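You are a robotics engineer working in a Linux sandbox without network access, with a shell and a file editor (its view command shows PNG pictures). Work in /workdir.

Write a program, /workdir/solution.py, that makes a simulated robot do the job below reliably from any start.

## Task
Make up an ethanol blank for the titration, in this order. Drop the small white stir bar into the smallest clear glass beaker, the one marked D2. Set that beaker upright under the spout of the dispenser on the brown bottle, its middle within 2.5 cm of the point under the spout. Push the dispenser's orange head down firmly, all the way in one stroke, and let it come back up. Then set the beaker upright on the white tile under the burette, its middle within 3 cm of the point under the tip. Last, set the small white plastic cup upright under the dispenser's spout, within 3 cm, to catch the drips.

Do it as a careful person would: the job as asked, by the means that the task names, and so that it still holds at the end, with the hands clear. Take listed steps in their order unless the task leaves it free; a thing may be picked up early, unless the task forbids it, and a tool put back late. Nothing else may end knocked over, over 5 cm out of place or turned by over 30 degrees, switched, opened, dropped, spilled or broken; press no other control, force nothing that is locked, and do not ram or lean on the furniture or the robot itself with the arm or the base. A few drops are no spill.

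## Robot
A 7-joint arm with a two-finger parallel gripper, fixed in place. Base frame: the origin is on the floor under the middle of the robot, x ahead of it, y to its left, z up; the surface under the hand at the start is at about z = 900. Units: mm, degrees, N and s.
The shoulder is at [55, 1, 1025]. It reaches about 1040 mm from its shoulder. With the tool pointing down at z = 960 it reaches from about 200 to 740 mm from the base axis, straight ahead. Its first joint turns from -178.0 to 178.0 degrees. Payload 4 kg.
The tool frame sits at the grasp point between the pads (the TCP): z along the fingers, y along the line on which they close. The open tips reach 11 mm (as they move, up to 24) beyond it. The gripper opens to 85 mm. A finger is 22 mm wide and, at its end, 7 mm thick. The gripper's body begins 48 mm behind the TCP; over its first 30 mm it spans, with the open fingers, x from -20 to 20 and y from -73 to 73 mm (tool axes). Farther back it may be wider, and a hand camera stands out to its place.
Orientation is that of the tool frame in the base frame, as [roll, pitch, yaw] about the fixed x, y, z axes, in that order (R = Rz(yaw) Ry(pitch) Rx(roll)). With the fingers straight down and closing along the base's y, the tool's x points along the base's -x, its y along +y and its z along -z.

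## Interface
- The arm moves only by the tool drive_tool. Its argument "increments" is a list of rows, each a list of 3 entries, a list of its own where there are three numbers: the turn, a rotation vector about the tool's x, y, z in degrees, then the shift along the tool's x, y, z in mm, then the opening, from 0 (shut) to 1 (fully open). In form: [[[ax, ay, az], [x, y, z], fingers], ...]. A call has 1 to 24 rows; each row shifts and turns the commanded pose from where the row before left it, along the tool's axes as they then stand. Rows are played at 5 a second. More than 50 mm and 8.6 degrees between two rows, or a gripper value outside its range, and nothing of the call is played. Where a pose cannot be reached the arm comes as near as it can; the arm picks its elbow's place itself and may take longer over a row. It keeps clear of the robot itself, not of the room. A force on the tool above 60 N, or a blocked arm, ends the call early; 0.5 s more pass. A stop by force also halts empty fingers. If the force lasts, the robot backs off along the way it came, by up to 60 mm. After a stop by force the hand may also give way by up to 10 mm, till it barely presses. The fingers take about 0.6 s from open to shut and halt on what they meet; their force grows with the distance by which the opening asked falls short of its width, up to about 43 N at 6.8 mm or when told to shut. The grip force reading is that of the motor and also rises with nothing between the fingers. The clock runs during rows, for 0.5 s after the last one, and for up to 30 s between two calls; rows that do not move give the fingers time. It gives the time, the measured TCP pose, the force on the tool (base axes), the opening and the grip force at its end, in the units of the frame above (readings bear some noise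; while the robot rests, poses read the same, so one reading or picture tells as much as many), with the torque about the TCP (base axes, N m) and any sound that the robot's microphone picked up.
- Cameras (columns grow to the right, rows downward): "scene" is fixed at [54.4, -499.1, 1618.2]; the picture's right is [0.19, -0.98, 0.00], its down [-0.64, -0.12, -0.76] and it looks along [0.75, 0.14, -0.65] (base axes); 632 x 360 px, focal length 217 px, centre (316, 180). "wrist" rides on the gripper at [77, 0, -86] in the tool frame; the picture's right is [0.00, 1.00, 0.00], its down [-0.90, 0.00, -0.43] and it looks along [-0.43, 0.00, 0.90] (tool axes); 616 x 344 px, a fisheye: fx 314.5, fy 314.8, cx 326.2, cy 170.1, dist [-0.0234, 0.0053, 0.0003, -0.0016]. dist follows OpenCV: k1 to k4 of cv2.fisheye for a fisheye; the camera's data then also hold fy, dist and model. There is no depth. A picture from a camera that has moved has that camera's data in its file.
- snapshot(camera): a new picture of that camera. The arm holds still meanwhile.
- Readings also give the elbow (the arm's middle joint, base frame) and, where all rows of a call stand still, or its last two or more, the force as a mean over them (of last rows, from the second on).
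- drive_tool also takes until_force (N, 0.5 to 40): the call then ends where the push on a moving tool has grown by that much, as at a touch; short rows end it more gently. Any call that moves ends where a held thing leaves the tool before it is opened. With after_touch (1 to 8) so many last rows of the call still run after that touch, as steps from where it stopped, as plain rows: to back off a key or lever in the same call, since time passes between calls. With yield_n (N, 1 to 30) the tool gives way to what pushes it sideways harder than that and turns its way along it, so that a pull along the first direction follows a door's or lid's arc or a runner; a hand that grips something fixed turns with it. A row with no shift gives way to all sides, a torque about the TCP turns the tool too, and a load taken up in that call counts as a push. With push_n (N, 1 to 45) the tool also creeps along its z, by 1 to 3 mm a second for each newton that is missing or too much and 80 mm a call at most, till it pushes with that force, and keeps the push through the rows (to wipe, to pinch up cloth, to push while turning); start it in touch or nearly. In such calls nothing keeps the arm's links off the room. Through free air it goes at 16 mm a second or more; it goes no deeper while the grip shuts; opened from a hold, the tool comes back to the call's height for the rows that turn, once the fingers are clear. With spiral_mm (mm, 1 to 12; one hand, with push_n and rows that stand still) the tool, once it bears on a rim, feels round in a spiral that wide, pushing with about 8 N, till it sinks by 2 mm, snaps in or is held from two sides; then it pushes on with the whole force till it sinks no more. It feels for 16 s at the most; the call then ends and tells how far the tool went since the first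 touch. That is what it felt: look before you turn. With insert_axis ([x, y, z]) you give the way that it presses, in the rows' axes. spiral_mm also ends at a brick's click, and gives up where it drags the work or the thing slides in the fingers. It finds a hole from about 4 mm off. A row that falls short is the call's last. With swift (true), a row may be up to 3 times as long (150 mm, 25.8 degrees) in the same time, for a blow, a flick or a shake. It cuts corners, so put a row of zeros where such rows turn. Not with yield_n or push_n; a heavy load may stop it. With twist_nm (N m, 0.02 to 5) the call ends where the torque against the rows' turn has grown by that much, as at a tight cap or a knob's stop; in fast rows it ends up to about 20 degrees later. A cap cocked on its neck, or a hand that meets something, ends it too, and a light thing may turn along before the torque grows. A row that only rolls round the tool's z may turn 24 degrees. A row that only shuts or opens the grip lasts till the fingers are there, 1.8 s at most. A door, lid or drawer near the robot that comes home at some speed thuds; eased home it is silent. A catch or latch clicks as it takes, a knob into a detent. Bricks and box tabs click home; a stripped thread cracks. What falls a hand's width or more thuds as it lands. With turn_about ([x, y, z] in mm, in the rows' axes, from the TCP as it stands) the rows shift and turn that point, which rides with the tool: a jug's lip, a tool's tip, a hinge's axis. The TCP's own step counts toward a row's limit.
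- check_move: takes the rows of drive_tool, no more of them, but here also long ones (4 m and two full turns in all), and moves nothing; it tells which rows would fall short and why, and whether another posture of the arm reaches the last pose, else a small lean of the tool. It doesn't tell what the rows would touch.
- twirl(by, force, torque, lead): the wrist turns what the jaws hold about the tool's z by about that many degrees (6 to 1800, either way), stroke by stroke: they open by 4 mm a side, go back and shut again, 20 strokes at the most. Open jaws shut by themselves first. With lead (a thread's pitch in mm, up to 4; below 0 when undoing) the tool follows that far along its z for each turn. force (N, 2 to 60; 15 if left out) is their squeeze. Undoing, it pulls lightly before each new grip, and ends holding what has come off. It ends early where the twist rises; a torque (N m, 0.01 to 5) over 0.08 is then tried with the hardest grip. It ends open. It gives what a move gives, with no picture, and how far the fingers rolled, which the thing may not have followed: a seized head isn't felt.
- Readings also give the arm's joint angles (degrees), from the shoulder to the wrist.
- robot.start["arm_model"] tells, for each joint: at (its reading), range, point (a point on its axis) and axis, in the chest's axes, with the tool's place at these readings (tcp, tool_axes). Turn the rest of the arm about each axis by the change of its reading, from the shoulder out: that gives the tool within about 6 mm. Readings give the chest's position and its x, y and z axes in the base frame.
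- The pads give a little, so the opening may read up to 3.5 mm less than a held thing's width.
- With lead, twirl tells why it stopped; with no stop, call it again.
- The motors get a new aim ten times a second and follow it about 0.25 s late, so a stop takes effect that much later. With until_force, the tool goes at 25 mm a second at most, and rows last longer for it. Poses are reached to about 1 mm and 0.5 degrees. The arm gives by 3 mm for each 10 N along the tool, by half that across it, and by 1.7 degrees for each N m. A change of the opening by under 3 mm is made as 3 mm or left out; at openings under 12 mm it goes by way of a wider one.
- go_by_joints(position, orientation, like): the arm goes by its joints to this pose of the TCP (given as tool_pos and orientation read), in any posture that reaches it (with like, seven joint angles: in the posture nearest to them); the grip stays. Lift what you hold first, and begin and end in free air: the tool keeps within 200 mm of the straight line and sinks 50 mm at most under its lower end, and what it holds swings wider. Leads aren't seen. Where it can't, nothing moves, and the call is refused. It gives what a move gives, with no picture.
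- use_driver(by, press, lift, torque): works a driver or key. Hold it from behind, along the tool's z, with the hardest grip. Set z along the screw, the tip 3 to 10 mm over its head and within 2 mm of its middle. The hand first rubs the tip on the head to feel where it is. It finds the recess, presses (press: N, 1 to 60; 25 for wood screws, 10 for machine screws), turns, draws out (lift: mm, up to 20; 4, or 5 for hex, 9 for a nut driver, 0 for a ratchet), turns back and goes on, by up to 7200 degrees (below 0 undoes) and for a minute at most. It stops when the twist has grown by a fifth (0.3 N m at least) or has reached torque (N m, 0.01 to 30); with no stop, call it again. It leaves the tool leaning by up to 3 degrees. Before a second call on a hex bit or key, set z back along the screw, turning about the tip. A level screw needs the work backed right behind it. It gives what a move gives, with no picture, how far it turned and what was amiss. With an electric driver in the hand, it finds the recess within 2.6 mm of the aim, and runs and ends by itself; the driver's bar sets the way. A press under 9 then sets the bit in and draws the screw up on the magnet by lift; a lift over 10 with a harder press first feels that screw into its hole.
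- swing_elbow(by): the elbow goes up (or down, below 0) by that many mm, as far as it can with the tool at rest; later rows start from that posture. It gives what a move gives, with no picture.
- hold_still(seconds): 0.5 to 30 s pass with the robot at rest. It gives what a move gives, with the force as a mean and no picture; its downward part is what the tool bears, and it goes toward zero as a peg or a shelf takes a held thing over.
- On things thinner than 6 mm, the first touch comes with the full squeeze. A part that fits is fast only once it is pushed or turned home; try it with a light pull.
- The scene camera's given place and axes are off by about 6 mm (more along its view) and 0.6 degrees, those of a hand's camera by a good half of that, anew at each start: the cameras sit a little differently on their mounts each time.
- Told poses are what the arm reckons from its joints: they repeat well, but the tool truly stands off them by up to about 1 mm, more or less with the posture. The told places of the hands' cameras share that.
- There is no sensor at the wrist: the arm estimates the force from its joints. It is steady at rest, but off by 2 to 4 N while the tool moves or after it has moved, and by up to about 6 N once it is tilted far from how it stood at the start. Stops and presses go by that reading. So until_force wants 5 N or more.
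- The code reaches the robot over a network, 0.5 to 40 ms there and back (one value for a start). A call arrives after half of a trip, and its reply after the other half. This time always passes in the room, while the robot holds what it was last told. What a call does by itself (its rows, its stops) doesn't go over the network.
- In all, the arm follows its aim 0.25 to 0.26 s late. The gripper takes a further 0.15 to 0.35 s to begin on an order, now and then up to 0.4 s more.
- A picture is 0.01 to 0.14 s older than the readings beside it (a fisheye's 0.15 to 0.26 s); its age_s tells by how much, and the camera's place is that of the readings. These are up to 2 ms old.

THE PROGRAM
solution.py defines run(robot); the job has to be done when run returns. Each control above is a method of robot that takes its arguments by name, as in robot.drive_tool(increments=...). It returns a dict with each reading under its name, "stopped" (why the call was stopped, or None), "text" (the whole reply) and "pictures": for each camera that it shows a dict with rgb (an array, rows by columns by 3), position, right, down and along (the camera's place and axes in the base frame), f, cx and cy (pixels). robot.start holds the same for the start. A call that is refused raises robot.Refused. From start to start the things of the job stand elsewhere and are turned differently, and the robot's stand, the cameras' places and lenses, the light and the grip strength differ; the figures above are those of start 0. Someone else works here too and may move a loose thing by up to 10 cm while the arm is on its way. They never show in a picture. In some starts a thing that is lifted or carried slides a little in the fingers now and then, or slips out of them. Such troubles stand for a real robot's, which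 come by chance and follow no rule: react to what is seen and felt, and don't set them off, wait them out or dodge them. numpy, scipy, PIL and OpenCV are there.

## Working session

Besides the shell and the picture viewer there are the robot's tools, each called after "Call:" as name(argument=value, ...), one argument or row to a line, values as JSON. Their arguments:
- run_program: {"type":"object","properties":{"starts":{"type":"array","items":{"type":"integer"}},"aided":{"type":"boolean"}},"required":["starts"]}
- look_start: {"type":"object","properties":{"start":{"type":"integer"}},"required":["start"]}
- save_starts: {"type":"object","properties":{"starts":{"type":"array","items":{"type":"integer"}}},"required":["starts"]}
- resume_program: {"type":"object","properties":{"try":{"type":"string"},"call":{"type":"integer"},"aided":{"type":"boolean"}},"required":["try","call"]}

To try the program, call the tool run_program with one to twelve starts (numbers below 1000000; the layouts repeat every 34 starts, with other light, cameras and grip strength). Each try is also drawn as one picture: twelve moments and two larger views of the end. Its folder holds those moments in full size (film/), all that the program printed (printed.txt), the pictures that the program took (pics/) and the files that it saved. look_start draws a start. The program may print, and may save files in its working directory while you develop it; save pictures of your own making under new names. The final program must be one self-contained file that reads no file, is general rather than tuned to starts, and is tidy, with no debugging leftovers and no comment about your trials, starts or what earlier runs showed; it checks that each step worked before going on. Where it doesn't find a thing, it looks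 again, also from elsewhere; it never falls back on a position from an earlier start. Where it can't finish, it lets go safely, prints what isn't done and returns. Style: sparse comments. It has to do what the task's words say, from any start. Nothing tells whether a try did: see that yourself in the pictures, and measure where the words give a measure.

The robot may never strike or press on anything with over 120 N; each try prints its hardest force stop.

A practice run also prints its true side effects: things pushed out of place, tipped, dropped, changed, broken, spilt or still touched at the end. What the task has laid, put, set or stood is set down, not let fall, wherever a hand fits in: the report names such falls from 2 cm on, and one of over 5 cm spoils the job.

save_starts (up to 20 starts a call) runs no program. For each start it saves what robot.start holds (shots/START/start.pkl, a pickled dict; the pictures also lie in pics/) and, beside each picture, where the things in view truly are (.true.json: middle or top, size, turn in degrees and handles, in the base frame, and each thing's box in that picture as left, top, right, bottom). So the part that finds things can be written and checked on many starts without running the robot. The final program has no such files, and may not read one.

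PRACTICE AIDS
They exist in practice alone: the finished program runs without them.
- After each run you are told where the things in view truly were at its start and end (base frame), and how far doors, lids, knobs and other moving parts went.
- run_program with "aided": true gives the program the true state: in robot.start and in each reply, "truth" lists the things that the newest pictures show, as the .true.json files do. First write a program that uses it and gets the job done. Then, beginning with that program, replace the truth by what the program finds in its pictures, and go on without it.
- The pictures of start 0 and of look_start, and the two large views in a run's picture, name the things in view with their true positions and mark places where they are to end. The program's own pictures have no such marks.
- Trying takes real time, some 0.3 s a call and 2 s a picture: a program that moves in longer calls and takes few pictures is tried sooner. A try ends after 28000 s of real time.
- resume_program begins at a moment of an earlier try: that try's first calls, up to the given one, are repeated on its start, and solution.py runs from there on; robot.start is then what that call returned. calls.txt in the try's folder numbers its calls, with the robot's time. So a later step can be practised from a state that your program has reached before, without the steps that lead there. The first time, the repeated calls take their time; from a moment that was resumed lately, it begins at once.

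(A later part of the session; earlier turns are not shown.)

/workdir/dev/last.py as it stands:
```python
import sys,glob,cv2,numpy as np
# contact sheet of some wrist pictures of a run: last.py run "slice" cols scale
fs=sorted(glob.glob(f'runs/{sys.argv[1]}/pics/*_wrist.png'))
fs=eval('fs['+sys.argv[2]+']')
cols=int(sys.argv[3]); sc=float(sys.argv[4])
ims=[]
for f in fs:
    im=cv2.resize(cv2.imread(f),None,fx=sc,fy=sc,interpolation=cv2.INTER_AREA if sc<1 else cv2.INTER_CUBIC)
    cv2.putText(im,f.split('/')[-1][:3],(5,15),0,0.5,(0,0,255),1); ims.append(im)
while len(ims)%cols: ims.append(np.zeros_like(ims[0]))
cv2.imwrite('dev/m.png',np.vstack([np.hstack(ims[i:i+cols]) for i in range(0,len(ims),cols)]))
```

View /workdir/dev/m524.png

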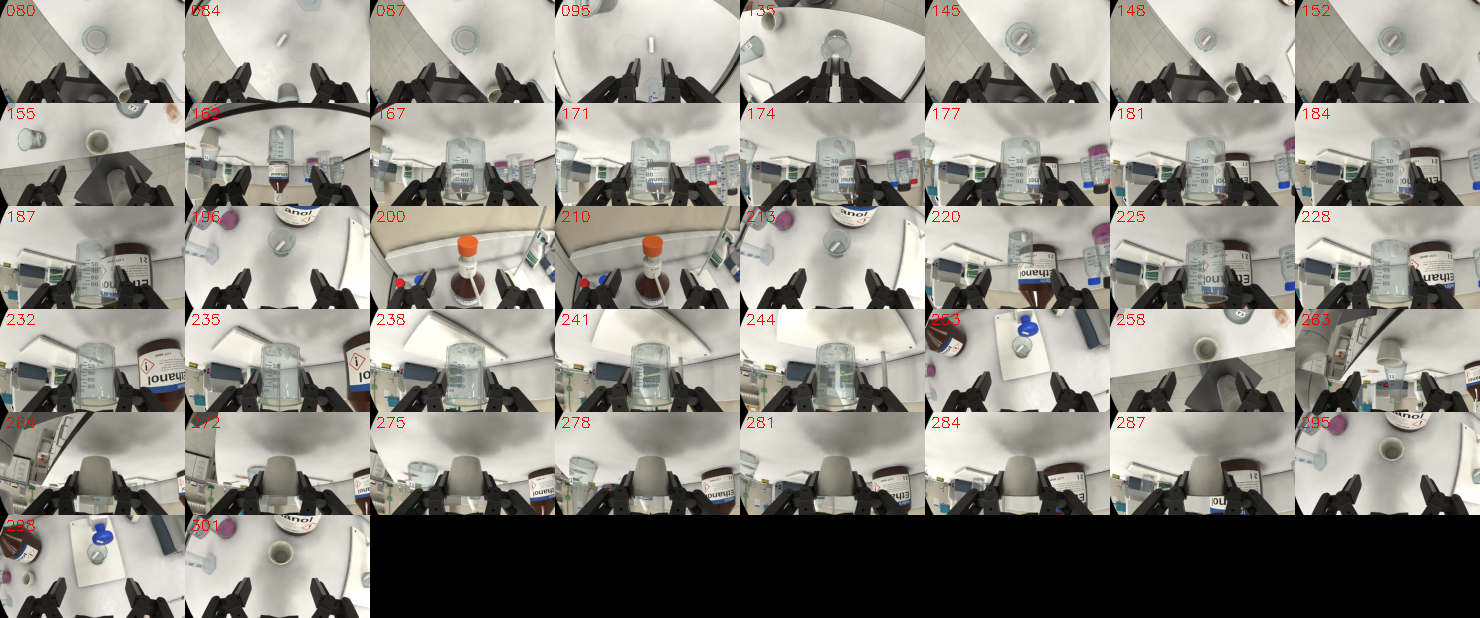

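View /workdir/dev/m528.png

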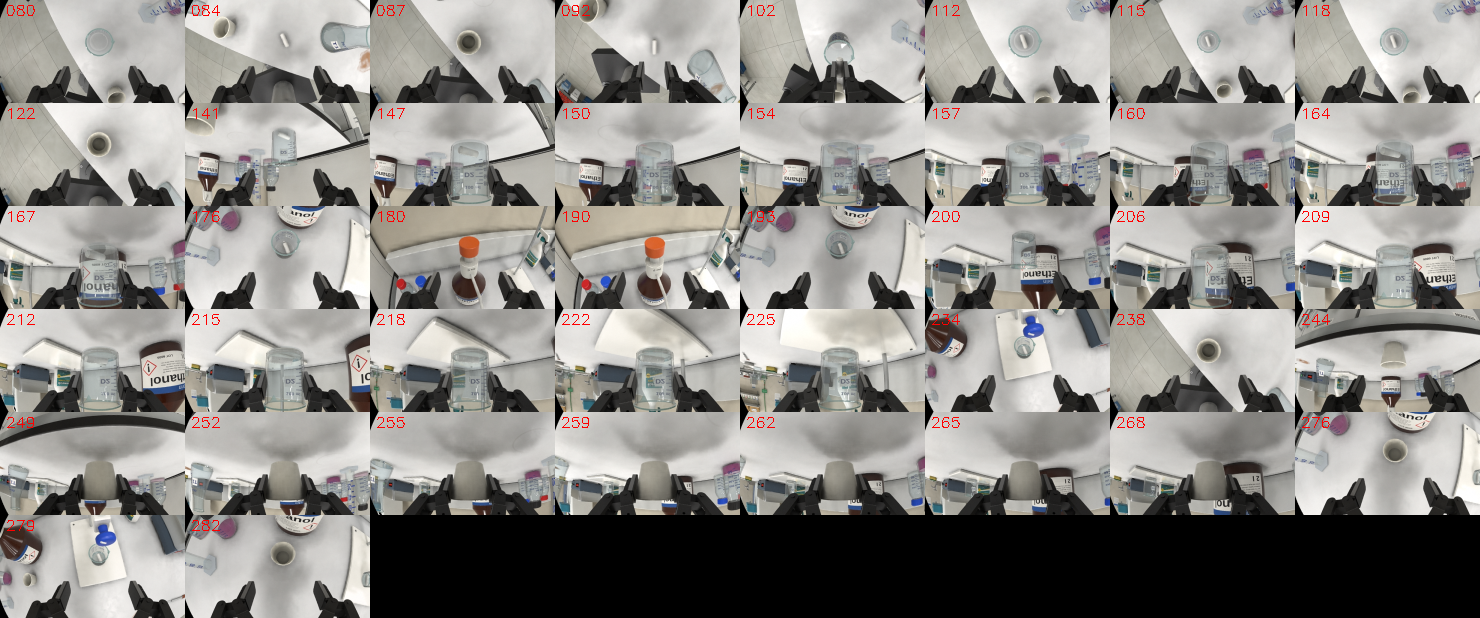

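View /workdir/dev/m532.png

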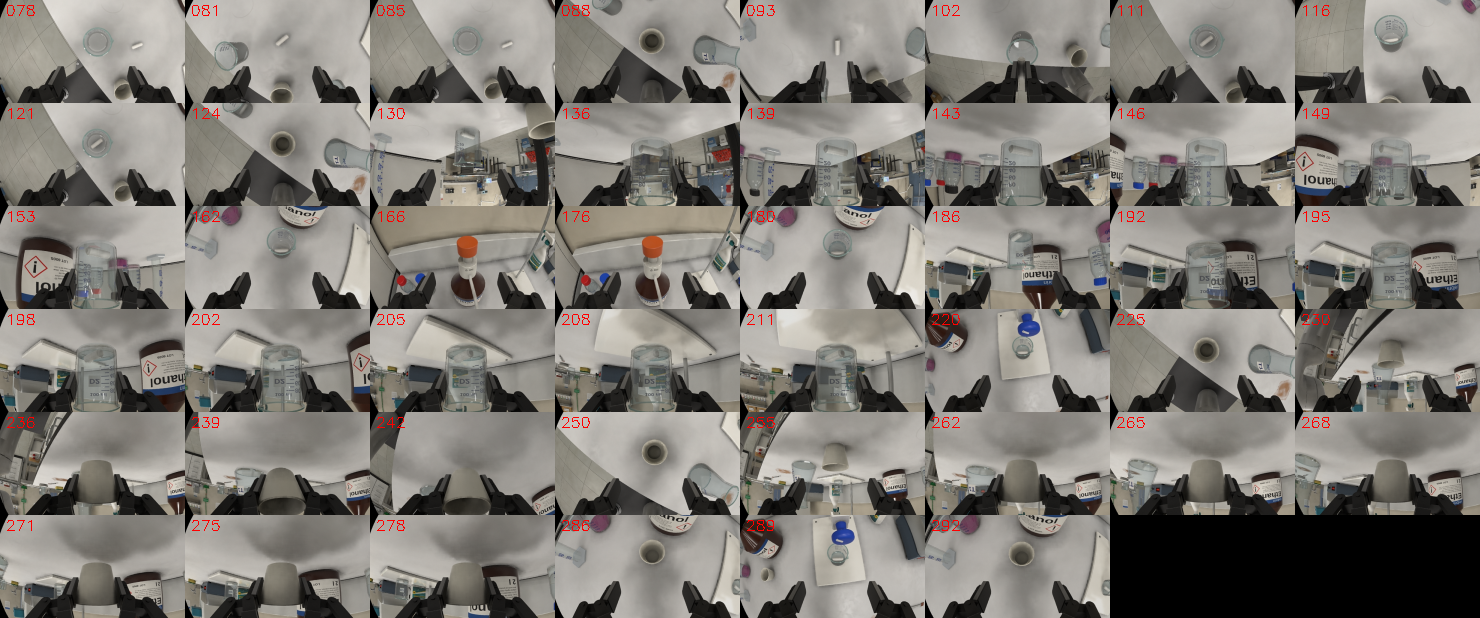

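```bash
cd /workdir && cat src/c_job.py
```

```text
# ---------------------------------------------------------------- the job

class Job:
    SWEEPS = ((320, 1215, -5, (-75, -52, -30, -8, 14, 36, 58)),
              (310, 1215, -32, (58, 40, 20, 0, -25, -50, -75)),
              (370, 1300, -66, (-80, -55, -30, -5, 20, 45)))
    CARRY, APPROACH = 25, 85

    def __init__(self, robot):
        self.arm, self.room = Arm(robot), Room()
        self.places, self.guesses, self.failed_picks = {}, {}, []
        self.head = self.spot = self.tile = self.mounting = self.held = None
        self.sunk = self.tilt = 0

    # -------- moving and looking

    def spheres(self):
        if isinstance(self.held, Vessel):
            return self.held.spheres(self.arm.frame)
        return hand_spheres(self.arm.width)

    def travel(self, goal, step=30):
        """Go to the pose round everything known, unwinding the arm first; says whether the hand got there."""
        if self.arm.wound and goal is not HOME and self.travel(HOME):
            self.arm.unfold()
        path, lack = self.room.route(self.arm.pose, goal, self.spheres(), laden=self.held is not None)
        return lack == 0 and not self.arm.follow(path, step)

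    def withdraw(self):
        """Draw the open hand away from whatever stands between or beside its fingers."""
        pose, hand = self.arm.pose, hand_spheres(self.arm.width)
        goals = [shifted(backed(pose, back * self.APPROACH), up * self.APPROACH * UP)
                 for back, up in ((1, 0), (0.6, 0.5), (0, 0.8))]
        self.arm.line(min(goals, key=lambda goal: self.room.judge(np.linspace(pose, goal, 7)[1:], hand)[0]), 12)

    def look(self):
        picture = self.arm.picture()
        fingers = hand_spheres(self.arm.width)[:34]
        fingers[:, :3] = self.arm.position + fingers[:, :3] @ self.arm.frame.T
        view = View(picture, fingers)
        if self.mounting is not None:
            view.eye += self.mounting @ view.axes
        return view

    def look_at(self, point, avoid, slants=(0, 15, 30, 45)):
        """A picture of the point from a roomy place that is not near the eyes to avoid."""
        options = []
        for turn, slant, distance in product(range(-90, 91, 30), slants, (220, 290)):
            direction = bearing(point) + turn
            eye = point + distance * (np.cos(np.radians(slant)) * UP - np.sin(np.radians(slant)) * heading(direction))
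            frame = axes(facing(eye, direction + 180, -slant - 19))
            pose = facing(eye - frame @ [77, 0, -86], direction + 180, -slant - 19)
            cramped, gap = self.room.judge([pose], self.spheres())
            if gap > 10 and all(np.linalg.norm(eye - other) > 70 for other in avoid):
                options.append((cramped + abs(turn) / 60 + slant / 20 + distance / 70, pose, eye))
        for _, pose, eye in sorted(options, key=first)[:4]:
            if self.travel(pose):
                avoid.append(eye)
                break
        return self.look()

    def sweep(self, radius, height, lean, bearings):
        poses = [np.array([*(SHOULDER + radius * heading(degrees))[:2], height, 180, lean]) for degrees in bearings]
        if not self.travel(poses[0]) and self.arm.position[2] < height - 30:
            raise Failed("the hand cannot get up to look round")
        views = [self.look()]
        for pose in poses[1:]:
            self.arm.line(pose, 35)
            views.append(self.look())
        return views

    def survey(self, aside=0):
        """Look over the whole bench; chart it and note where the loose things seem to be."""
        near, middle, far = (self.sweep(radius, height, lean, np.add(bearings, aside))
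                             for radius, height, lean, bearings in self.SWEEPS)
        views = near + middle + far
        if self.mounting is None:
            self.mounting = mounting_error(views, self.arm.position, self.arm.frame)
            for view in views:
                view.eye += self.mounting @ view.axes
        if self.head is None:
            self.head = find_head(far)
        if self.spot is None and self.head is not None:
            self.spot = find_spout(far, self.head)
        if self.tile is None:
            self.tile = find_burette(far)
        if self.spot is None or self.tile is None:
            return False
        self.note_fixtures()
        ground = Ground(views)
        known = [(self.head, 110), (self.spot, 40), (self.tile, 60)]
        for thing in (BEAKER, CUP, BAR):
            found = search(thing, near + middle, np.append(SHOULDER[:2], BENCH), 740,
                           lambda cells: (ground.inset(cells) > -12) & self.off_bottle(cells))
            self.guesses[thing] = [place for support, place in found[:4] if support > thing.maybe]
            if thing is not BAR and self.guesses[thing]:
                self.note(thing, self.guesses[thing][0])
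                known.append((self.places[thing], thing.rim + 12))
        ground.settle(known)
        self.room.ground = ground
        return True

    def note_fixtures(self):
        (x, y, z), spot, tile = self.head, self.spot[:2], self.tile[:2]
        stand = tile + 175 * heading(bearing(self.tile))[:2]
        self.room.solids.update({
            "bottle": [(x, y, 67, BENCH, z - 105), (x, y, 27, BENCH, z + 15)],
            "spout": [(*spot, 7, z - 140, z - 80)] + [(*(spot + ((x, y) - spot) * s), 22, z - 88, z - 64)
                                                       for s in (0.15, 0.4, 0.65)],
            "burette": [(*tile, 6, 1085, 1125), (*tile, 42, 1120, 1155), (*tile, 18, 1120, 1800),
                        (*tile, 45, 1320, 1400), (*stand, 95, BENCH, 1800)]})

    def note(self, thing, place):
        self.places[thing] = place
        if thing is not BAR:
            self.room.solids[thing] = [(*place[:2], thing.rim + 1, BENCH, place[2] + thing.height + 1)]

    def off_bottle(self, points):
        return apart(points, self.head) > 85

    def levels(self, point):
        return (BENCH, BENCH + TILE) if apart(point, self.tile) < 230 else (BENCH,)

    def spot_in(self, view, thing, around, span, strictness=1.0):
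        """Where the picture plainly shows the thing within the span, or None."""
        found = [(support + 0.2 * ((level > BENCH) == (apart(place, self.tile) < 90)), place)
                 for level in self.levels(around)
                 for support, place in search(thing, [view], np.append(around[:2], level), span, self.off_bottle)[:1]
                 if support > strictness * thing.surely]
        return max(found, key=first, default=(0, None))[1]

    def sight(self, thing, guess, rescues=3):
        """Look for the thing near the guess, from up to three sides; a cup that has toppled is stood up."""
        eyes, views = [], []
        for _ in range(3):
            views.append(self.look_at(guess[:3] + thing.height / 2 * UP, eyes))
            place = self.spot_in(views[-1], thing, guess, 135)
            if place is not None:
                self.note(thing, place)
                if apart(place, guess) < 35:
                    return place
                guess, eyes = place, []
        toppled = find_toppled_cup(views, guess) if thing is CUP and rescues else None
        if toppled is None:
            return None
        self.stand_cup_up(toppled)
        return self.sight(thing, self.places[thing], rescues - 1)

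    def comb(self, thing):
        """Look all over the bench from close by, where the hand shades the glare that may hide the thing."""
        ground = self.room.ground
        cells = ground.cells[shrink(ground.bench, 4) & (apart(ground.cells, SHOULDER) < 580)]
        while len(cells):
            detours = apart(cells, self.arm.position) + apart(cells, self.places.get(BEAKER, self.spot))
            point = np.append(cells[np.argmin(detours)], BENCH)
            cells = cells[apart(cells, point) > 115]
            view = self.look_at(point + thing.height / 2 * UP, [], slants=(0, 15, 30))
            place = self.spot_in(view, thing, point, 150, strictness=0.5)
            if place is not None:
                yield place

    def leads(self, thing):
        """Where to look for the thing, starting with where it was last seen."""
        yield from [self.places[thing]] if thing in self.places else self.guesses[thing]
        for aside in (-10, -5):
            yield from self.comb(thing)
            self.survey(aside)
            yield from self.guesses[thing]

    def find(self, thing):
        """The thing's place, as seen from close by just now."""
        for guess in self.leads(thing):
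            place = self.sight(thing, guess)
            if place is not None:
                return place
        raise Failed(f"the {thing.name} is not to be found" + ("" if thing is BAR else " standing upright"))

    def check_neighbours(self, thing, start, end):
        """Look anew at each other vessel near this stretch, since someone may have moved it."""
        way = np.linspace(start[:2], end[:2], 12)
        for other in (BEAKER, CUP):
            if other is not thing and other in self.places and apart(way, self.places[other]).min() < 240:
                self.find(other)

    # -------- stir bar

    def bar_grasp(self, place):
        options = []
        for flip, skew in product((0, 180), range(-45, 46, 15)):
            opening = 30 + abs(skew) ** 2 / 130
            pose = facing(place[:3] + (tip_reach(0) + 1.5) * UP, place[3] + flip + skew, 0)
            cramped, gap = self.room.judge(np.linspace(pose, backed(pose, 75), 8), hand_spheres(opening))
            options.append((cramped + (skew / 14) ** 2 + abs(pose[3] - 180) / 100, gap, opening, pose))
        return min(options, key=first)[1:]

    def pick_bar(self, place):
        gap, opening, grasp = self.bar_grasp(place)
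        if gap < 4 and self.make_room(place, BAR):
            return False
        self.arm.grip(opening)
        if not self.travel(backed(grasp, 75)):
            return False
        place = self.spot_in(self.look(), BAR, place, 15)
        if place is None:
            return False
        grasp = shifted(grasp, np.append(place[:2] - grasp[:2], 0))
        self.arm.line(backed(grasp, 15), 15)
        self.arm.line(grasp, 4, until_force=12)
        if BAR.fills(self.arm.grip(0)):
            self.held = BAR
        else:
            self.arm.grip(opening)
        self.arm.line(backed(grasp, 100), 15)
        return self.held is BAR

    def lower_bar(self):
        """Bring the held bar just inside the beaker's rim; says whether it got there."""
        for _ in range(4):
            place = self.places[BEAKER]
            mouth = place[:3] + (BEAKER.height + tip_reach(0) - 13) * UP
            options = [np.array([*mouth, swing, 0]) for swing in range(30, 331, 10)]
            pose = min(options, key=lambda pose: abs(pose[3] - self.arm.pose[3]) / 100 + self.room.judge(
                np.linspace(pose, backed(pose, 55), 6), hand_spheres(16), BEAKER)[0])
            if not self.travel(backed(pose, 55), 20) or not BAR.fills(self.arm.width):
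                return False
            seen = self.spot_in(self.look(), BEAKER, place, 15)
            if seen is None:
                self.find(BEAKER)
                continue
            self.note(BEAKER, seen)
            pose = shifted(pose, np.append(seen[:2] - place[:2], 0))
            if self.arm.line(backed(pose, 22), 10) or not BAR.fills(self.arm.width):
                return False
            self.arm.line(pose, 3, until_force=6)
            return True
        return False

    def put_bar_back(self):
        grasp = self.bar_grasp(self.places[BAR])[2]
        self.travel(backed(grasp, 75), 20)
        self.arm.line(shifted(self.arm.pose, (grasp[2] - self.arm.position[2]) * UP), 5, rows=24, until_force=8)
        self.held = None
        self.arm.grip(25)
        self.withdraw()

    def bar_is_in(self):
        """Whether it shows there from two sides, as a lamp's reflection would not."""
        eyes, sightings = [], 0
        for _ in range(4):
            view = self.look_at(self.places[BEAKER][:3] + 10 * UP, eyes, slants=(0, 10, 20))
            beaker = self.spot_in(view, BEAKER, self.places[BEAKER], 135)
            if beaker is not None:
                self.note(BEAKER, beaker)
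                sightings += bar_inside(view, beaker)
            if sightings == 2:
                return True
        return False

    def drop_bar(self):
        self.find(BEAKER)
        inside = False
        for _ in range(7):
            place = self.find(BAR)
            self.check_neighbours(BAR, place, place)
            if inside and apart(place, self.places[BEAKER]) < 18:
                return
            if not self.pick_bar(place):
                continue
            inside = self.lower_bar()
            if not inside and self.arm.width > 3:
                self.put_bar_back()
                continue
            self.held = None
            self.places[BAR] = np.append(self.arm.position[:2], (BENCH, 0))
            self.arm.grip(16)
            self.arm.line(shifted(self.arm.pose, max(1050 - self.arm.position[2], 5) * UP), 12)
            self.arm.grip(FULL)
            if apart(self.arm.position, self.places[BEAKER]) < 60 and self.bar_is_in():
                return
        raise Failed("the stir bar does not get into the beaker")

    # -------- vessels

    def grasps(self, vessel, place, lean):
        """Ways to hold the vessel at this place, each with how cramped it is."""
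        options = []
        for direction in range(0, 360, 10):
            pose = backed(facing(place[:3] + vessel.hold * UP, direction, lean), 3)
            swept = [*np.linspace(pose, backed(pose, self.APPROACH), 7), shifted(pose, self.CARRY * UP)]
            options.append((self.room.judge(swept, hand_spheres(FULL), vessel)[0], pose))
        return options

    def ease(self, vessel, place, lean):
        return min(cramped for cramped, _ in self.grasps(vessel, place, lean))

    def plan_move(self, vessel, place, target, lean):
        """The grasp, and the level path at carrying height that ends over the target."""
        picks, puts = self.grasps(vessel, place, lean), self.grasps(vessel, target, lean)
        picks = [(cost + 5 * sum(np.abs(pick - failed).max() < 25 for failed in self.failed_picks), pick)
                 for cost, pick in picks]
        laden = vessel.spheres(axes(picks[0][1]))
        pairs = [(a + b + abs(pick[3] - put[3]) / 40, pick, put) for (a, pick), (b, put) in product(picks, puts)]
        plans = []
        for cost, pick, put in sorted(pairs, key=first):
            if any(abs(pick[3] - path[0, 3]) + abs(put[3] - path[-1, 3]) < 35 for _, _, path in plans):
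                continue
            height = max(pick[2], put[2]) + self.CARRY
            ends = [shifted(pose, (height - pose[2]) * UP) for pose in (pick, put)]
            path, lack = self.room.route(*ends, laden, vessel, laden=True, level=True)
            margins = self.room.margins(path, laden, vessel, laden=True).min(0)
            plans.append((cost + crowding(margins) + 100 * lack, pick, path))
            if margins.min() > 15 or len(plans) == 6:
                break
        return min(plans, key=first)[1:]

    def slid(self):
        """Look at the vessel in the hand, and say what is amiss with it, if anything."""
        self.sunk = self.tilt = 0
        if not self.held.fills(self.arm.width):
            return "lost"
        self.sunk, self.tilt = pose_in_hand(self.held, self.look(), self.arm.pose)
        return "slid" if abs(self.sunk) > 9 or abs(self.tilt) > 20 else None

    def carry(self, path):
        """Take the held vessel along the path till it slides, though not to stop at the tile's edge."""
        trouble = self.arm.line(path[0], 8) or self.slid() or self.arm.follow(path, 12, rows=5, watch=self.slid)
        if trouble == "slid" and 20 < apart(self.arm.position, self.tile) < 190:
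            rest = path[np.argmin(apart(path, self.arm.position)):] + np.append(max(self.sunk, 0) * UP, (0, 0))
            self.arm.follow(np.vstack([self.arm.pose, rest]), 12, rows=24)
            self.slid()

    def release(self):
        """Set the held vessel down where it is, upright, and draw the hand away."""
        vessel = self.held
        surface = BENCH + TILE * (apart(self.arm.position, self.tile) < 60)
        for _ in range(2):
            if abs(self.tilt) > 20:
                self.right(self.tilt)
                self.slid()
        for force in (6, 10):
            height = self.arm.position[2] - (surface + vessel.hold + self.sunk)
            if vessel.fills(self.arm.width) and (force == 6 or height > 10):
                self.arm.line(shifted(self.arm.pose, -(max(height, 0) + 14) * UP), 3, rows=24, until_force=force)
        self.held, self.sunk, self.tilt = None, 0, 0
        self.arm.grip(FULL)
        self.note(vessel, np.append(self.arm.position[:2], (surface, 0)))
        self.withdraw()

    def right(self, tilt):
        """Lean the hand so that the vessel, swung by this angle, hangs upright again."""
        pose, options = self.arm.pose, []
        ahead = heading(bearing(pose) + pose[3])
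        for back, share in product((0, 30, 60, 90), (1, 0.7, 0.4)):
            moved = shifted(pose, -back * ahead)
            leant = np.append(moved[:4], np.clip(pose[4] - share * tilt, min(pose[4], 0), 58))
            swept = np.vstack([np.linspace(pose, moved, 4), np.linspace(moved, leant, 5)])
            cramped, gap = self.room.judge(swept, self.spheres(), self.held)
            options.append((cramped + back / 20 + 30 * (1 - share) + 100 * (gap < 2), swept))
        self.arm.follow(min(options, key=first)[1], 8)

    def close_on(self, vessel, pick):
        if self.arm.line(pick, 10) or not vessel.fills(self.arm.grip(vessel.width - 8.5)):
            self.arm.grip(FULL)
            self.withdraw()
            return False
        self.held = vessel
        return True

    def take(self, vessel, pick):
        """Close the hand on the vessel, if it still stands where it was seen; says whether it is held."""
        place, approach = self.places[vessel], backed(pick, self.APPROACH)
        self.arm.grip(FULL)
        if not self.travel(approach) or (self.arm.wound and not self.travel(approach)):
            return False
        seen = stayed(vessel, self.look(), place, self.levels(place))
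        if seen is None:
            return False
        offset, across = (seen - place)[:3], axes(pick)[:, 1]
        return self.close_on(vessel, shifted(pick, across * (offset @ across) + UP * offset[2]))

    def transfer(self, vessel, target, lean):
        """One go at picking the vessel up and setting it down on the target."""
        pick, path = self.plan_move(vessel, self.places[vessel], target, lean)
        if self.take(vessel, pick):
            self.carry(path)
            self.release()
        else:
            self.failed_picks.append(pick)

    def stand_cup_up(self, place):
        """Take the toppled cup across its middle from the side of its mouth, raise it and set it down."""
        self.note(CUP, place)
        hold = place[:3] + TOPPLED_CUP.height / 2 * UP + (CUP.hold + 3 - CUP.height / 2) * heading(place[3])
        options = []
        for flip, raised, leans in ((0, 47, (-35, -20)), (180, -62, (20, 6))):
            puts = self.grasps(CUP, place, raised)
            for lean, skew in product(leans, (-12, 0, 12)):
                pick = backed(facing(hold, place[3] + flip + skew, lean), 6)
                swept = np.linspace(pick, backed(pick, self.APPROACH), 7)
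                cramped, gap = self.room.judge(swept, hand_spheres(FULL), CUP)
                cramped += (abs(skew) + abs(lean - leans[0])) / 4 + flip / 60
                options += [(cramped + cost + abs(pick[3] - put[3]) / 40, pick, put) for cost, put in puts if gap > 2]
        if not options:
            raise Failed("the cup has toppled where the hand cannot take it")
        _, pick, put = min(options, key=first)
        ends = [shifted(pose, self.CARRY * UP) for pose in (pick, put)]
        path, lack = self.room.route(*ends, CUP.spheres(axes(put)), CUP, laden=True, level=True)
        self.arm.grip(FULL)
        if lack == 0 and self.travel(backed(pick, self.APPROACH)) and self.close_on(CUP, pick):
            self.arm.follow(np.vstack([self.arm.pose, path]), 10)
            self.slid()
            self.release()

    def set_aside(self, vessel, *keep_free):
        """Shift the vessel to a roomy spot near by, with the hand as steep as its present place calls for."""
        here, ground = self.places[vessel], self.room.ground
        spots = np.append(here[:2], BENCH) + lattice(spread(225, 15), spread(225, 15), (0,))
        gaps = [ground.gap(spots + 30 * UP), 2 * ground.inset(spots), apart(spots, self.tile) - 110,
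                apart(spots, SHOULDER) - 150, *(apart(spots, point) - 20 for point in (self.spot, *keep_free))]
        gaps += [column_gaps(spots[:, None] + 30 * UP, 0, columns)
                 for name, columns in self.room.solids.items() if name is not vessel]
        roominess = np.minimum(np.min(gaps, 0), 110) - apart(spots, here) / 8
        spot = min(spots[np.argsort(-roominess)[:6]], key=lambda spot: self.ease(vessel, spot, vessel.lean))
        lean = min((vessel.lean, 30, 15, 0), key=lambda lean: self.ease(vessel, here, lean) - lean / 10)
        self.transfer(vessel, spot, lean)

    def make_room(self, place, thing):
        """Set aside a vessel that stands too near the place for the hand to take or put the thing there."""
        for other in (BEAKER, CUP):
            if other is not thing and other in self.places and apart(self.places[other], place) < 85:
                self.set_aside(other, place)
                self.find(other)
                return True
        return False

    def move(self, vessel, target, tolerance):
        """Stand the vessel on the target, and see that it stands there."""
        for _ in range(12):
            place = self.find(vessel)
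            if apart(place, target) < tolerance:
                return
            self.check_neighbours(vessel, place, target)
            if self.make_room(target, vessel):
                continue
            cramped = self.ease(vessel, place, vessel.lean)
            if cramped > 25 and min(self.ease(vessel, place, lean) for lean in (0, 15, 30)) < cramped - 10:
                self.set_aside(vessel)
            else:
                self.transfer(vessel, target, vessel.lean)
        raise Failed(f"the {vessel.name} does not get to its place")

    # -------- dispenser

    def head_is_up(self):
        eyes = []
        for _ in range(3):
            view = self.look_at(self.head, eyes, slants=(50, 60))
            if any(np.linalg.norm(np.cross(self.head - view.eye, ray)) < 10 for _, ray, _ in orange_rays(view)):
                return True
        return False

    def dispense(self):
        if not self.head_is_up():
            raise Failed("the dispenser's head is not where it was seen")
        self.arm.grip(0)
        options = [facing(self.head + 60 * UP - 9 * heading(bearing(self.head) + turn),
                          bearing(self.head) + turn + 180, -45) for turn in range(-45, 46, 15)]
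        above = min(options, key=lambda pose: abs(pose[3] - 180) / 30 + self.room.judge(
            np.linspace(pose, shifted(pose, -50 * UP), 4), hand_spheres(0), "bottle")[0])
        if not self.travel(shifted(above, 20 * UP)) or self.arm.line(above, 8):
            raise Failed("the hand cannot get over the dispenser's head")
        unloaded = self.arm.upward_force
        self.arm.shift(-14.5 * UP, 5)
        depth, push = above[2] - self.arm.position[2], self.arm.upward_force - unloaded
        self.arm.shift(9 * UP, 10)
        self.arm.grip(FULL)
        if push < 10 or not 36 < depth < 60:
            raise Failed("the dispenser's head did not go down by a whole stroke")
        if not self.head_is_up():
            raise Failed("the dispenser's head did not come back up")

    # -------- all of it

    def prepare(self):
        if not self.arm.unfold():
            raise Failed("the arm does not get into its working posture")
        if not any(self.survey(aside) for aside in (0, -10, -5)):
            raise Failed("the dispenser's spout or the burette is not to be found")

    def finish(self):
        self.move(BEAKER, self.tile + TILE * UP, 18)
        self.move(CUP, self.spot, 18)
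        self.travel(HOME)

    def let_go(self):
        if self.held is BAR:
            self.put_bar_back()
        elif self.held:
            self.release()


def run(robot):
    job = Job(robot)
    steps = [("look over the bench", job.prepare),
             ("drop the stir bar into the beaker", job.drop_bar),
             ("set the beaker under the spout", lambda: job.move(BEAKER, job.spot, 10)),
             ("push the dispenser's head", job.dispense),
             ("set the beaker on the tile", lambda: job.move(BEAKER, job.tile + TILE * UP, 12)),
             ("set the cup under the spout", lambda: job.move(CUP, job.spot, 12)),
             ("see that both still stand in place, and clear the hand", job.finish)]
    for index, (_, step) in enumerate(steps):
        try:
            step()
        except Exception as reason:
            print(f"Stopped: {reason}. Not done: {'; '.join(name for name, _ in steps[index:])}.")
            with suppress(robot.Refused):
                job.let_go()
            return
    print("Done.")
```

```bash
cd /workdir && for s in 525 526 527 529 530 531 533 589 619; do python dev/last.py 039_start$s "21:" 11 0.25; cp dev/m.png dev/m$s.png; done; python - <<'E'
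import cv2,numpy as np
for n,g in enumerate(((525,526,527),(529,530,531),(533,589,619))):
    ims=[]
    for s in g:
        im=cv2.imread(f'dev/m{s}.png'); bar=np.zeros((20,im.shape[1],3),np.uint8); cv2.putText(bar,str(s),(5,15),0,0.6,(255,255,255),1); ims+= [bar,im]
    cv2.imwrite(f'dev/g{n}.png',np.vstack(ims))
E
sed -n 85,125p runs/039_start524/calls.txt
```

```text
85 108.1 s drive_tool
86 110.1 s drive_tool
87 112.1 s drive_tool
88 112.8 s drive_tool
89 113.7 s swing_elbow
90 114.7 s drive_tool
91 115.6 s swing_elbow
92 122.3 s go_by_joints
93 126.1 s go_by_joints
94 127.3 s drive_tool
95 128.1 s swing_elbow
96 129.8 s drive_tool
97 130.6 s swing_elbow
98 137.2 s go_by_joints
99 139.9 s go_by_joints
100 144.7 s go_by_joints
101 146.9 s drive_tool
102 149.0 s drive_tool
103 151.4 s swing_elbow
104 153.5 s drive_tool
105 154.6 s hold_still
106 154.6 s snapshot
107 156.0 s drive_tool
108 158.2 s drive_tool
109 159.3 s drive_tool
110 161.0 s drive_tool
111 162.6 s drive_tool
112 165.2 s drive_tool
113 167.5 s drive_tool
114 168.5 s hold_still
115 168.6 s snapshot
116 169.9 s drive_tool
117 170.9 s hold_still
118 170.9 s snapshot
119 172.1 s drive_tool
120 173.1 s hold_still
121 173.1 s snapshot
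122 175.4 s drive_tool
123 176.5 s hold_still
124 176.5 s snapshot
125 177.4 s drive_tool
```

View /workdir/dev/g0.png

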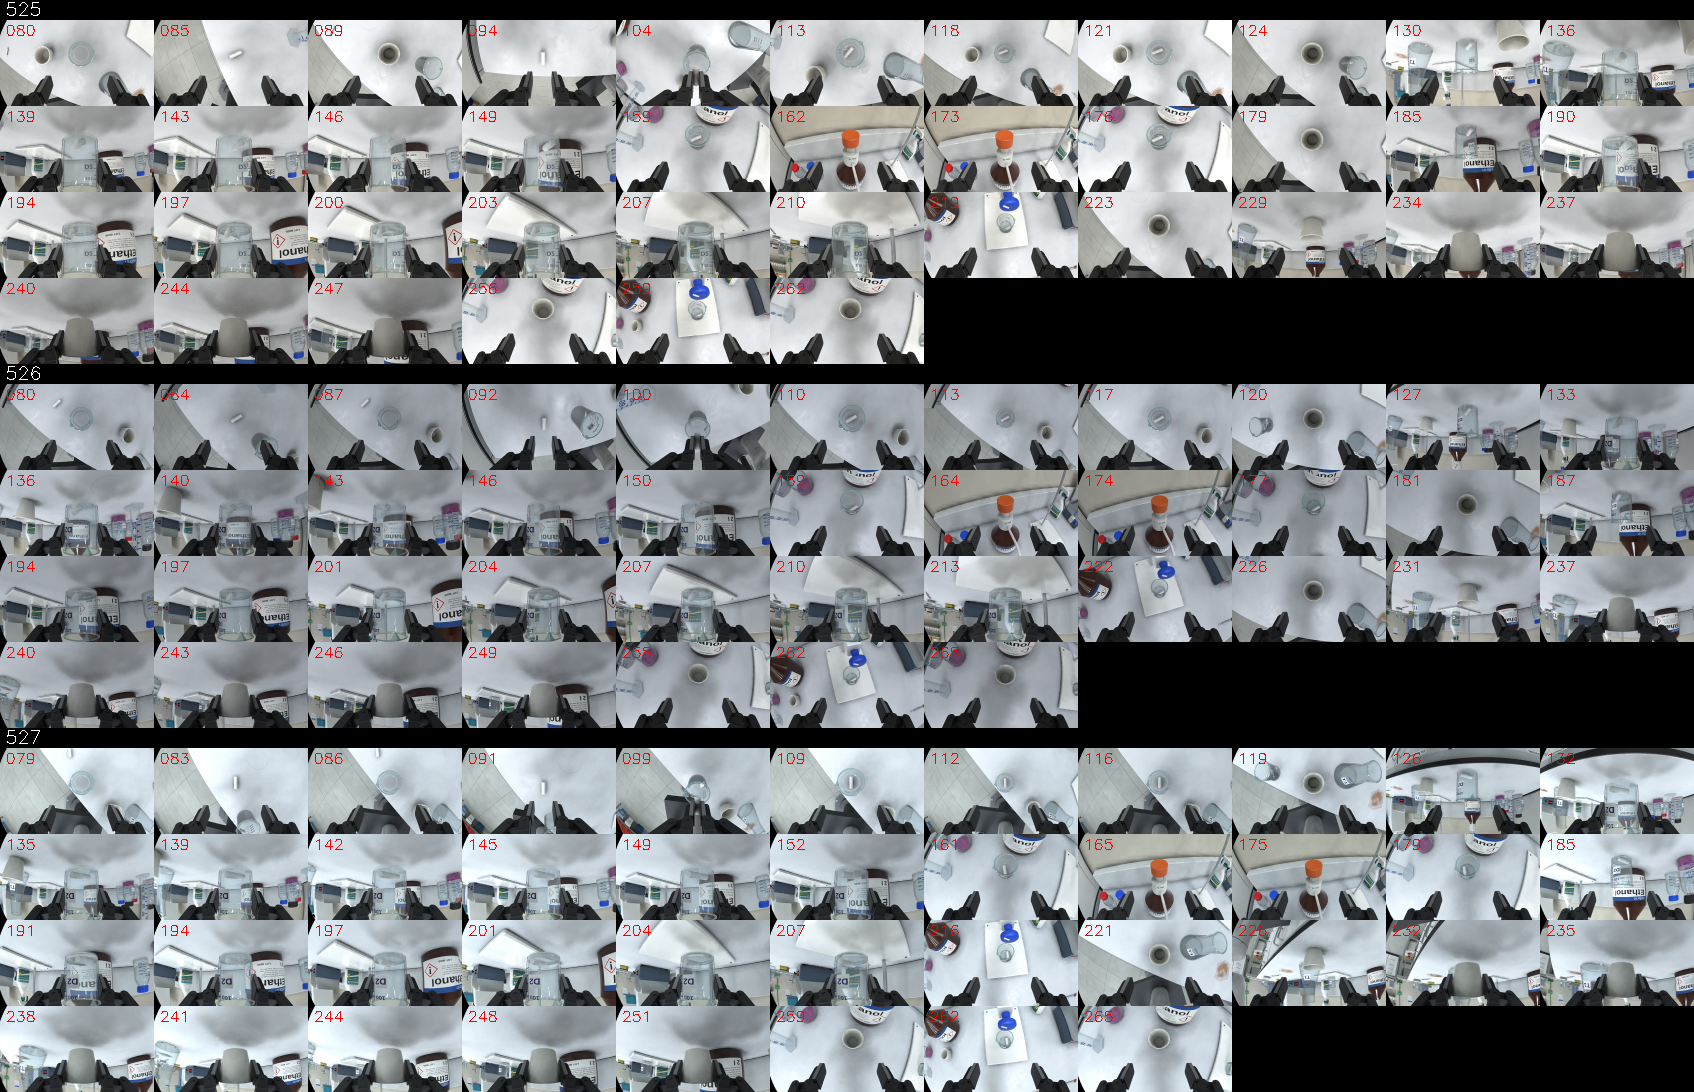

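View /workdir/dev/g1.png

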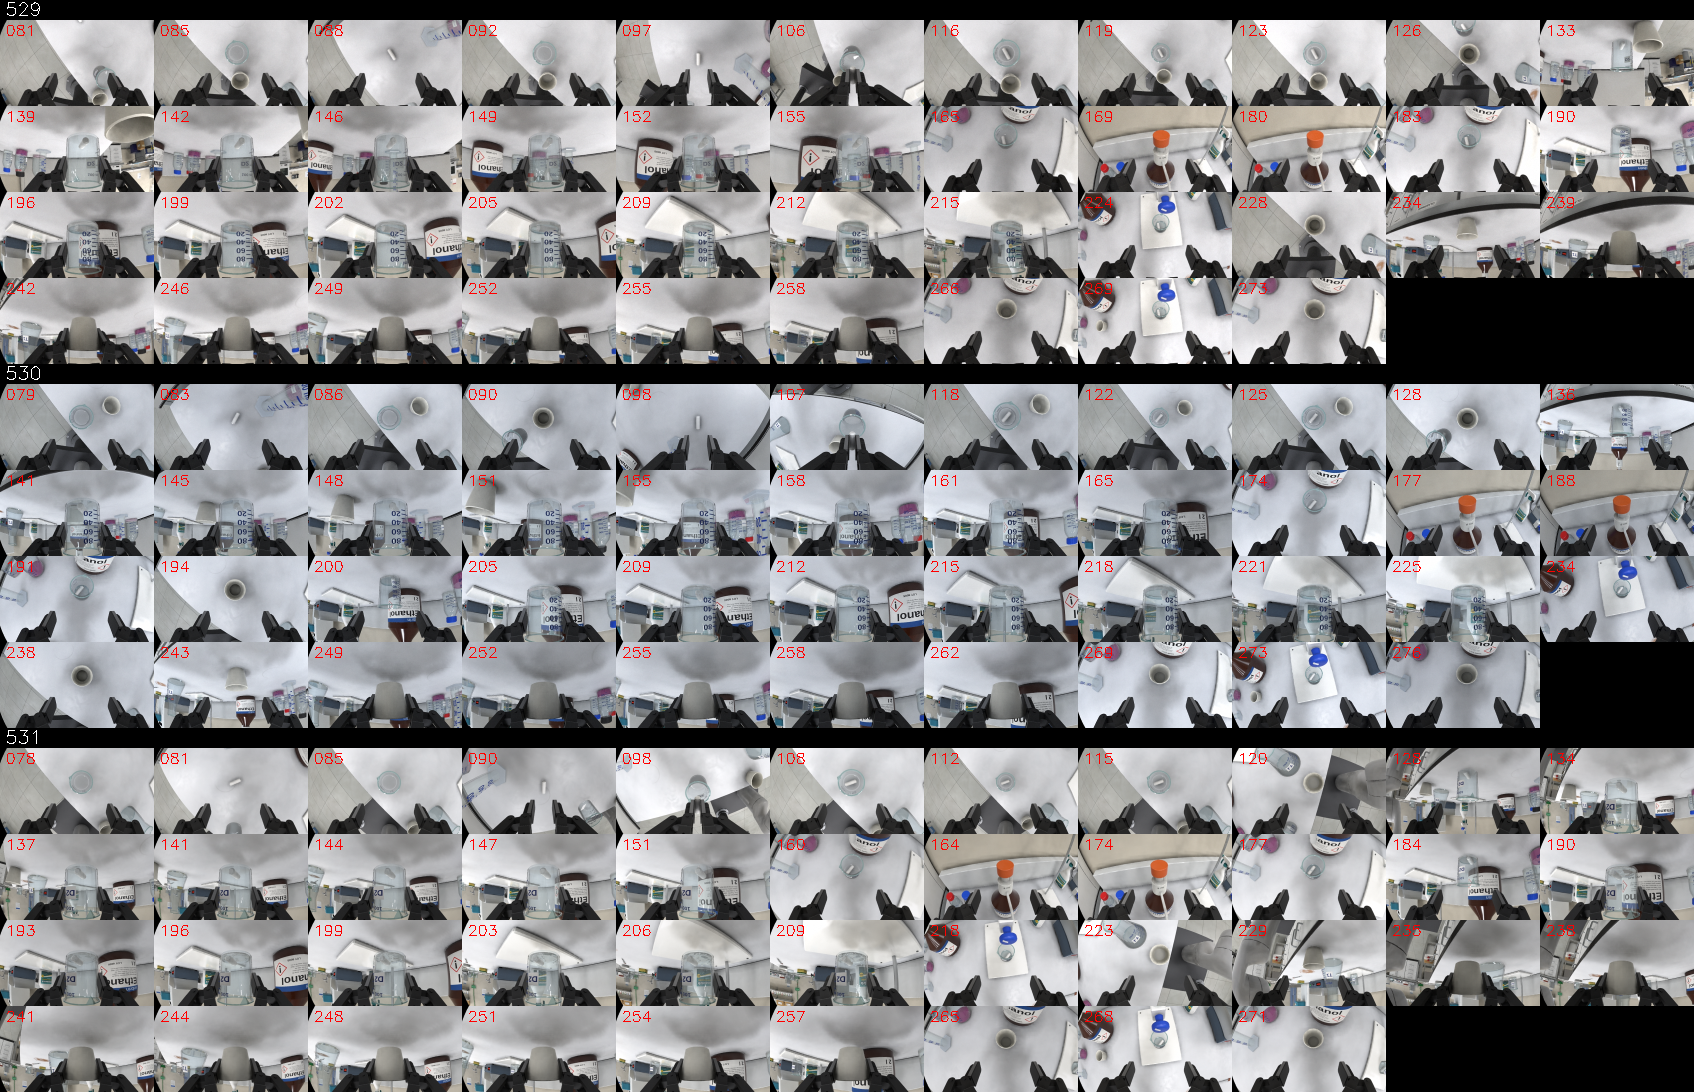

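View /workdir/dev/g2.png

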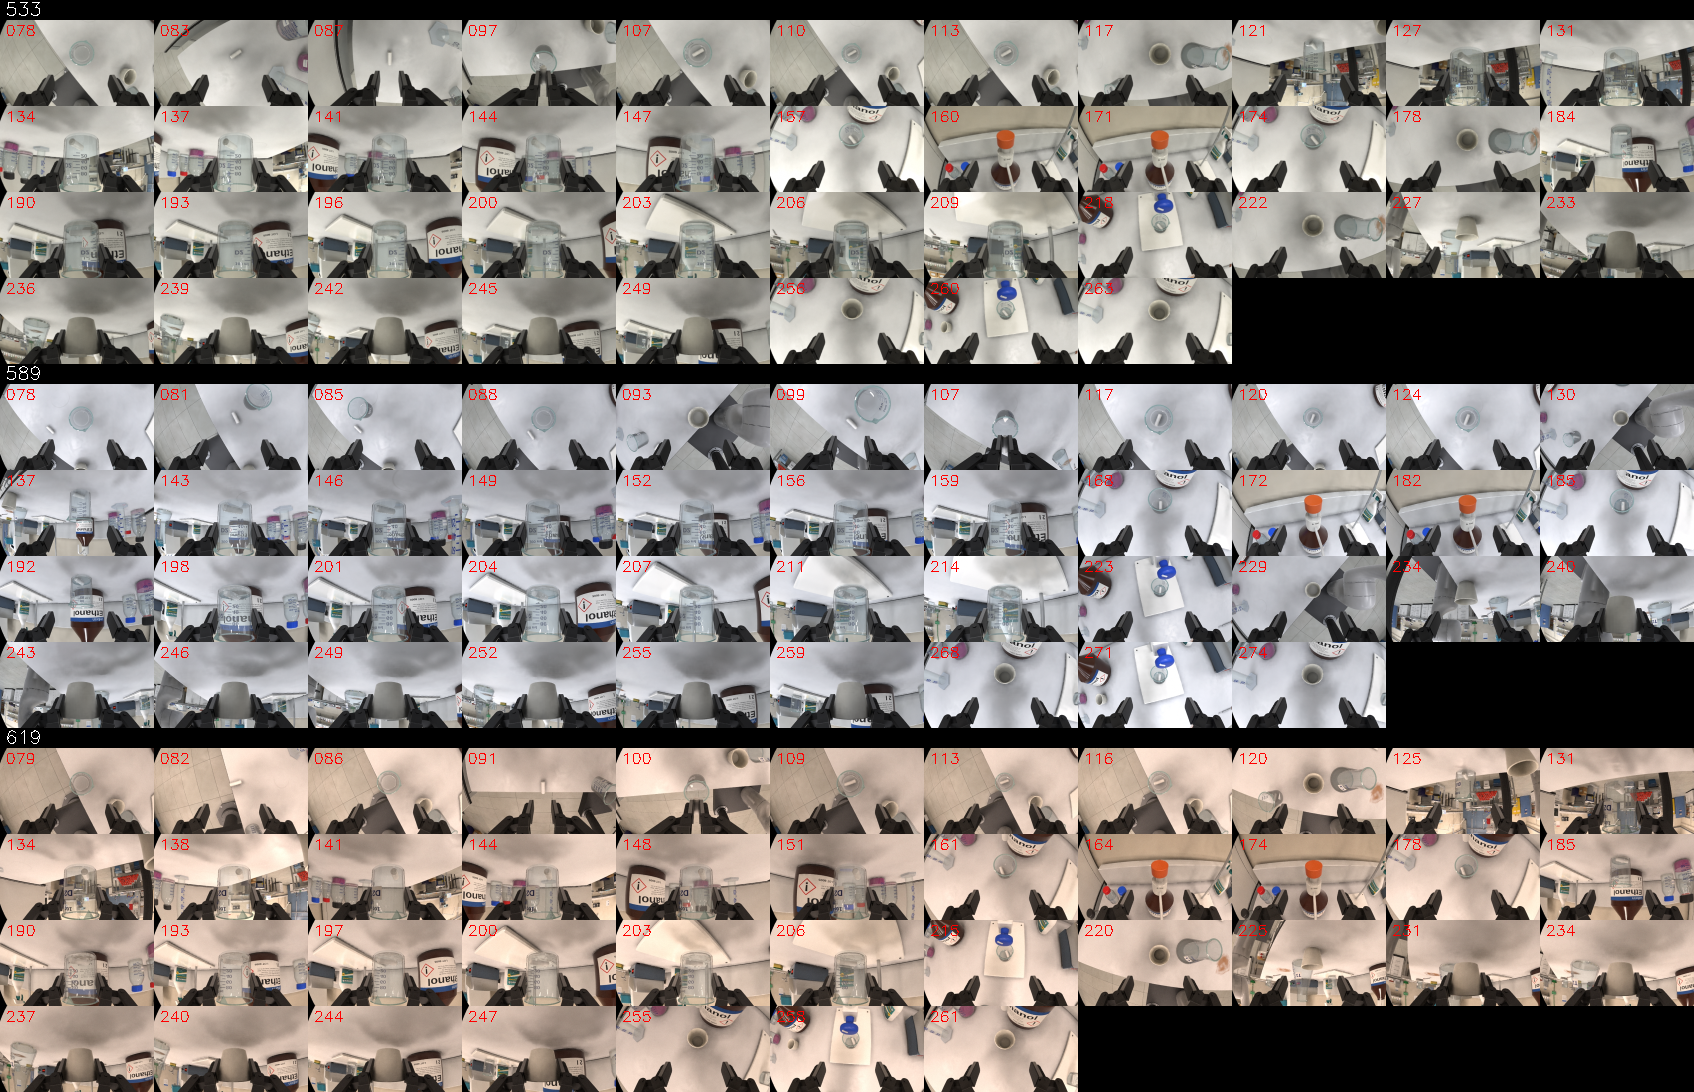

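```bash
cd /workdir && cp solution.py /tmp/sol_before.py && cat build.sh && python -m py_compile solution.py && grep -nE "open\(|pickle|truth|imwrite|np\.save|np\.load|print\(" solution.py; grep -n "#" solution.py | head -50; ls -la solution.py src/*.py; ls -ld runs/039_start524
```

```text
#!/bin/bash
cd /workdir
if [ "$1" = dev ]; then cat src/a_core.py src/b_vis.py src/c_job.py dev/spy.py > solution.py; else cat src/a_core.py src/b_vis.py src/c_job.py > solution.py; fi
python -c "import ast;ast.parse(open('solution.py').read())"
1292:            print(f"Stopped: {reason}. Not done: {'; '.join(name for name, _ in steps[index:])}.")
1296:    print("Done.")
57:# ---------------------------------------------------------------- hand and clearance
58:# A pose is (x, y, z, swing, lean). The fingers close on a level line and lean away from the
59:# camera by `lean`, towards the compass direction `swing`, counted from the arm's outward line.
137:    OWN = 10  # so many margins, the first, concern the robot alone
201:# ---------------------------------------------------------------- arm
311:# ---------------------------------------------------------------- pictures
444:# ---------------------------------------------------------------- loose things
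445:# A place is (x, y, z, turn): the middle of the thing's foot, and the bar's direction.
446:# A rating over `enough` supports a place. Support from afar has to pass `maybe`, from close by `surely`.
551:        # The rim of a dish looks much the same, but its edges run on past both ends.
654:# ---------------------------------------------------------------- fixtures
731:        # The floor is plain too, but what lies before the bench's edge is not so in most pictures.
778:# ---------------------------------------------------------------- the job
792:    # -------- moving and looking
962:    # -------- stir bar
1059:    # -------- vessels
1229:    # -------- dispenser
1259:    # -------- all of it
-rw-r--r-- 1 agent agent 64469 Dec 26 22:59 solution.py
-rw-r--r-- 1 agent agent 13728 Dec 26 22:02 src/a_core.py
-rw-r--r-- 1 agent agent 25198 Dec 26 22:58 src/b_vis.py
-rw-r--r-- 1 agent agent 25543 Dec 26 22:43 src/c_job.py
drwxr-xr-x 4 agent agent 4096 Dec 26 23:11 runs/039_start524
```

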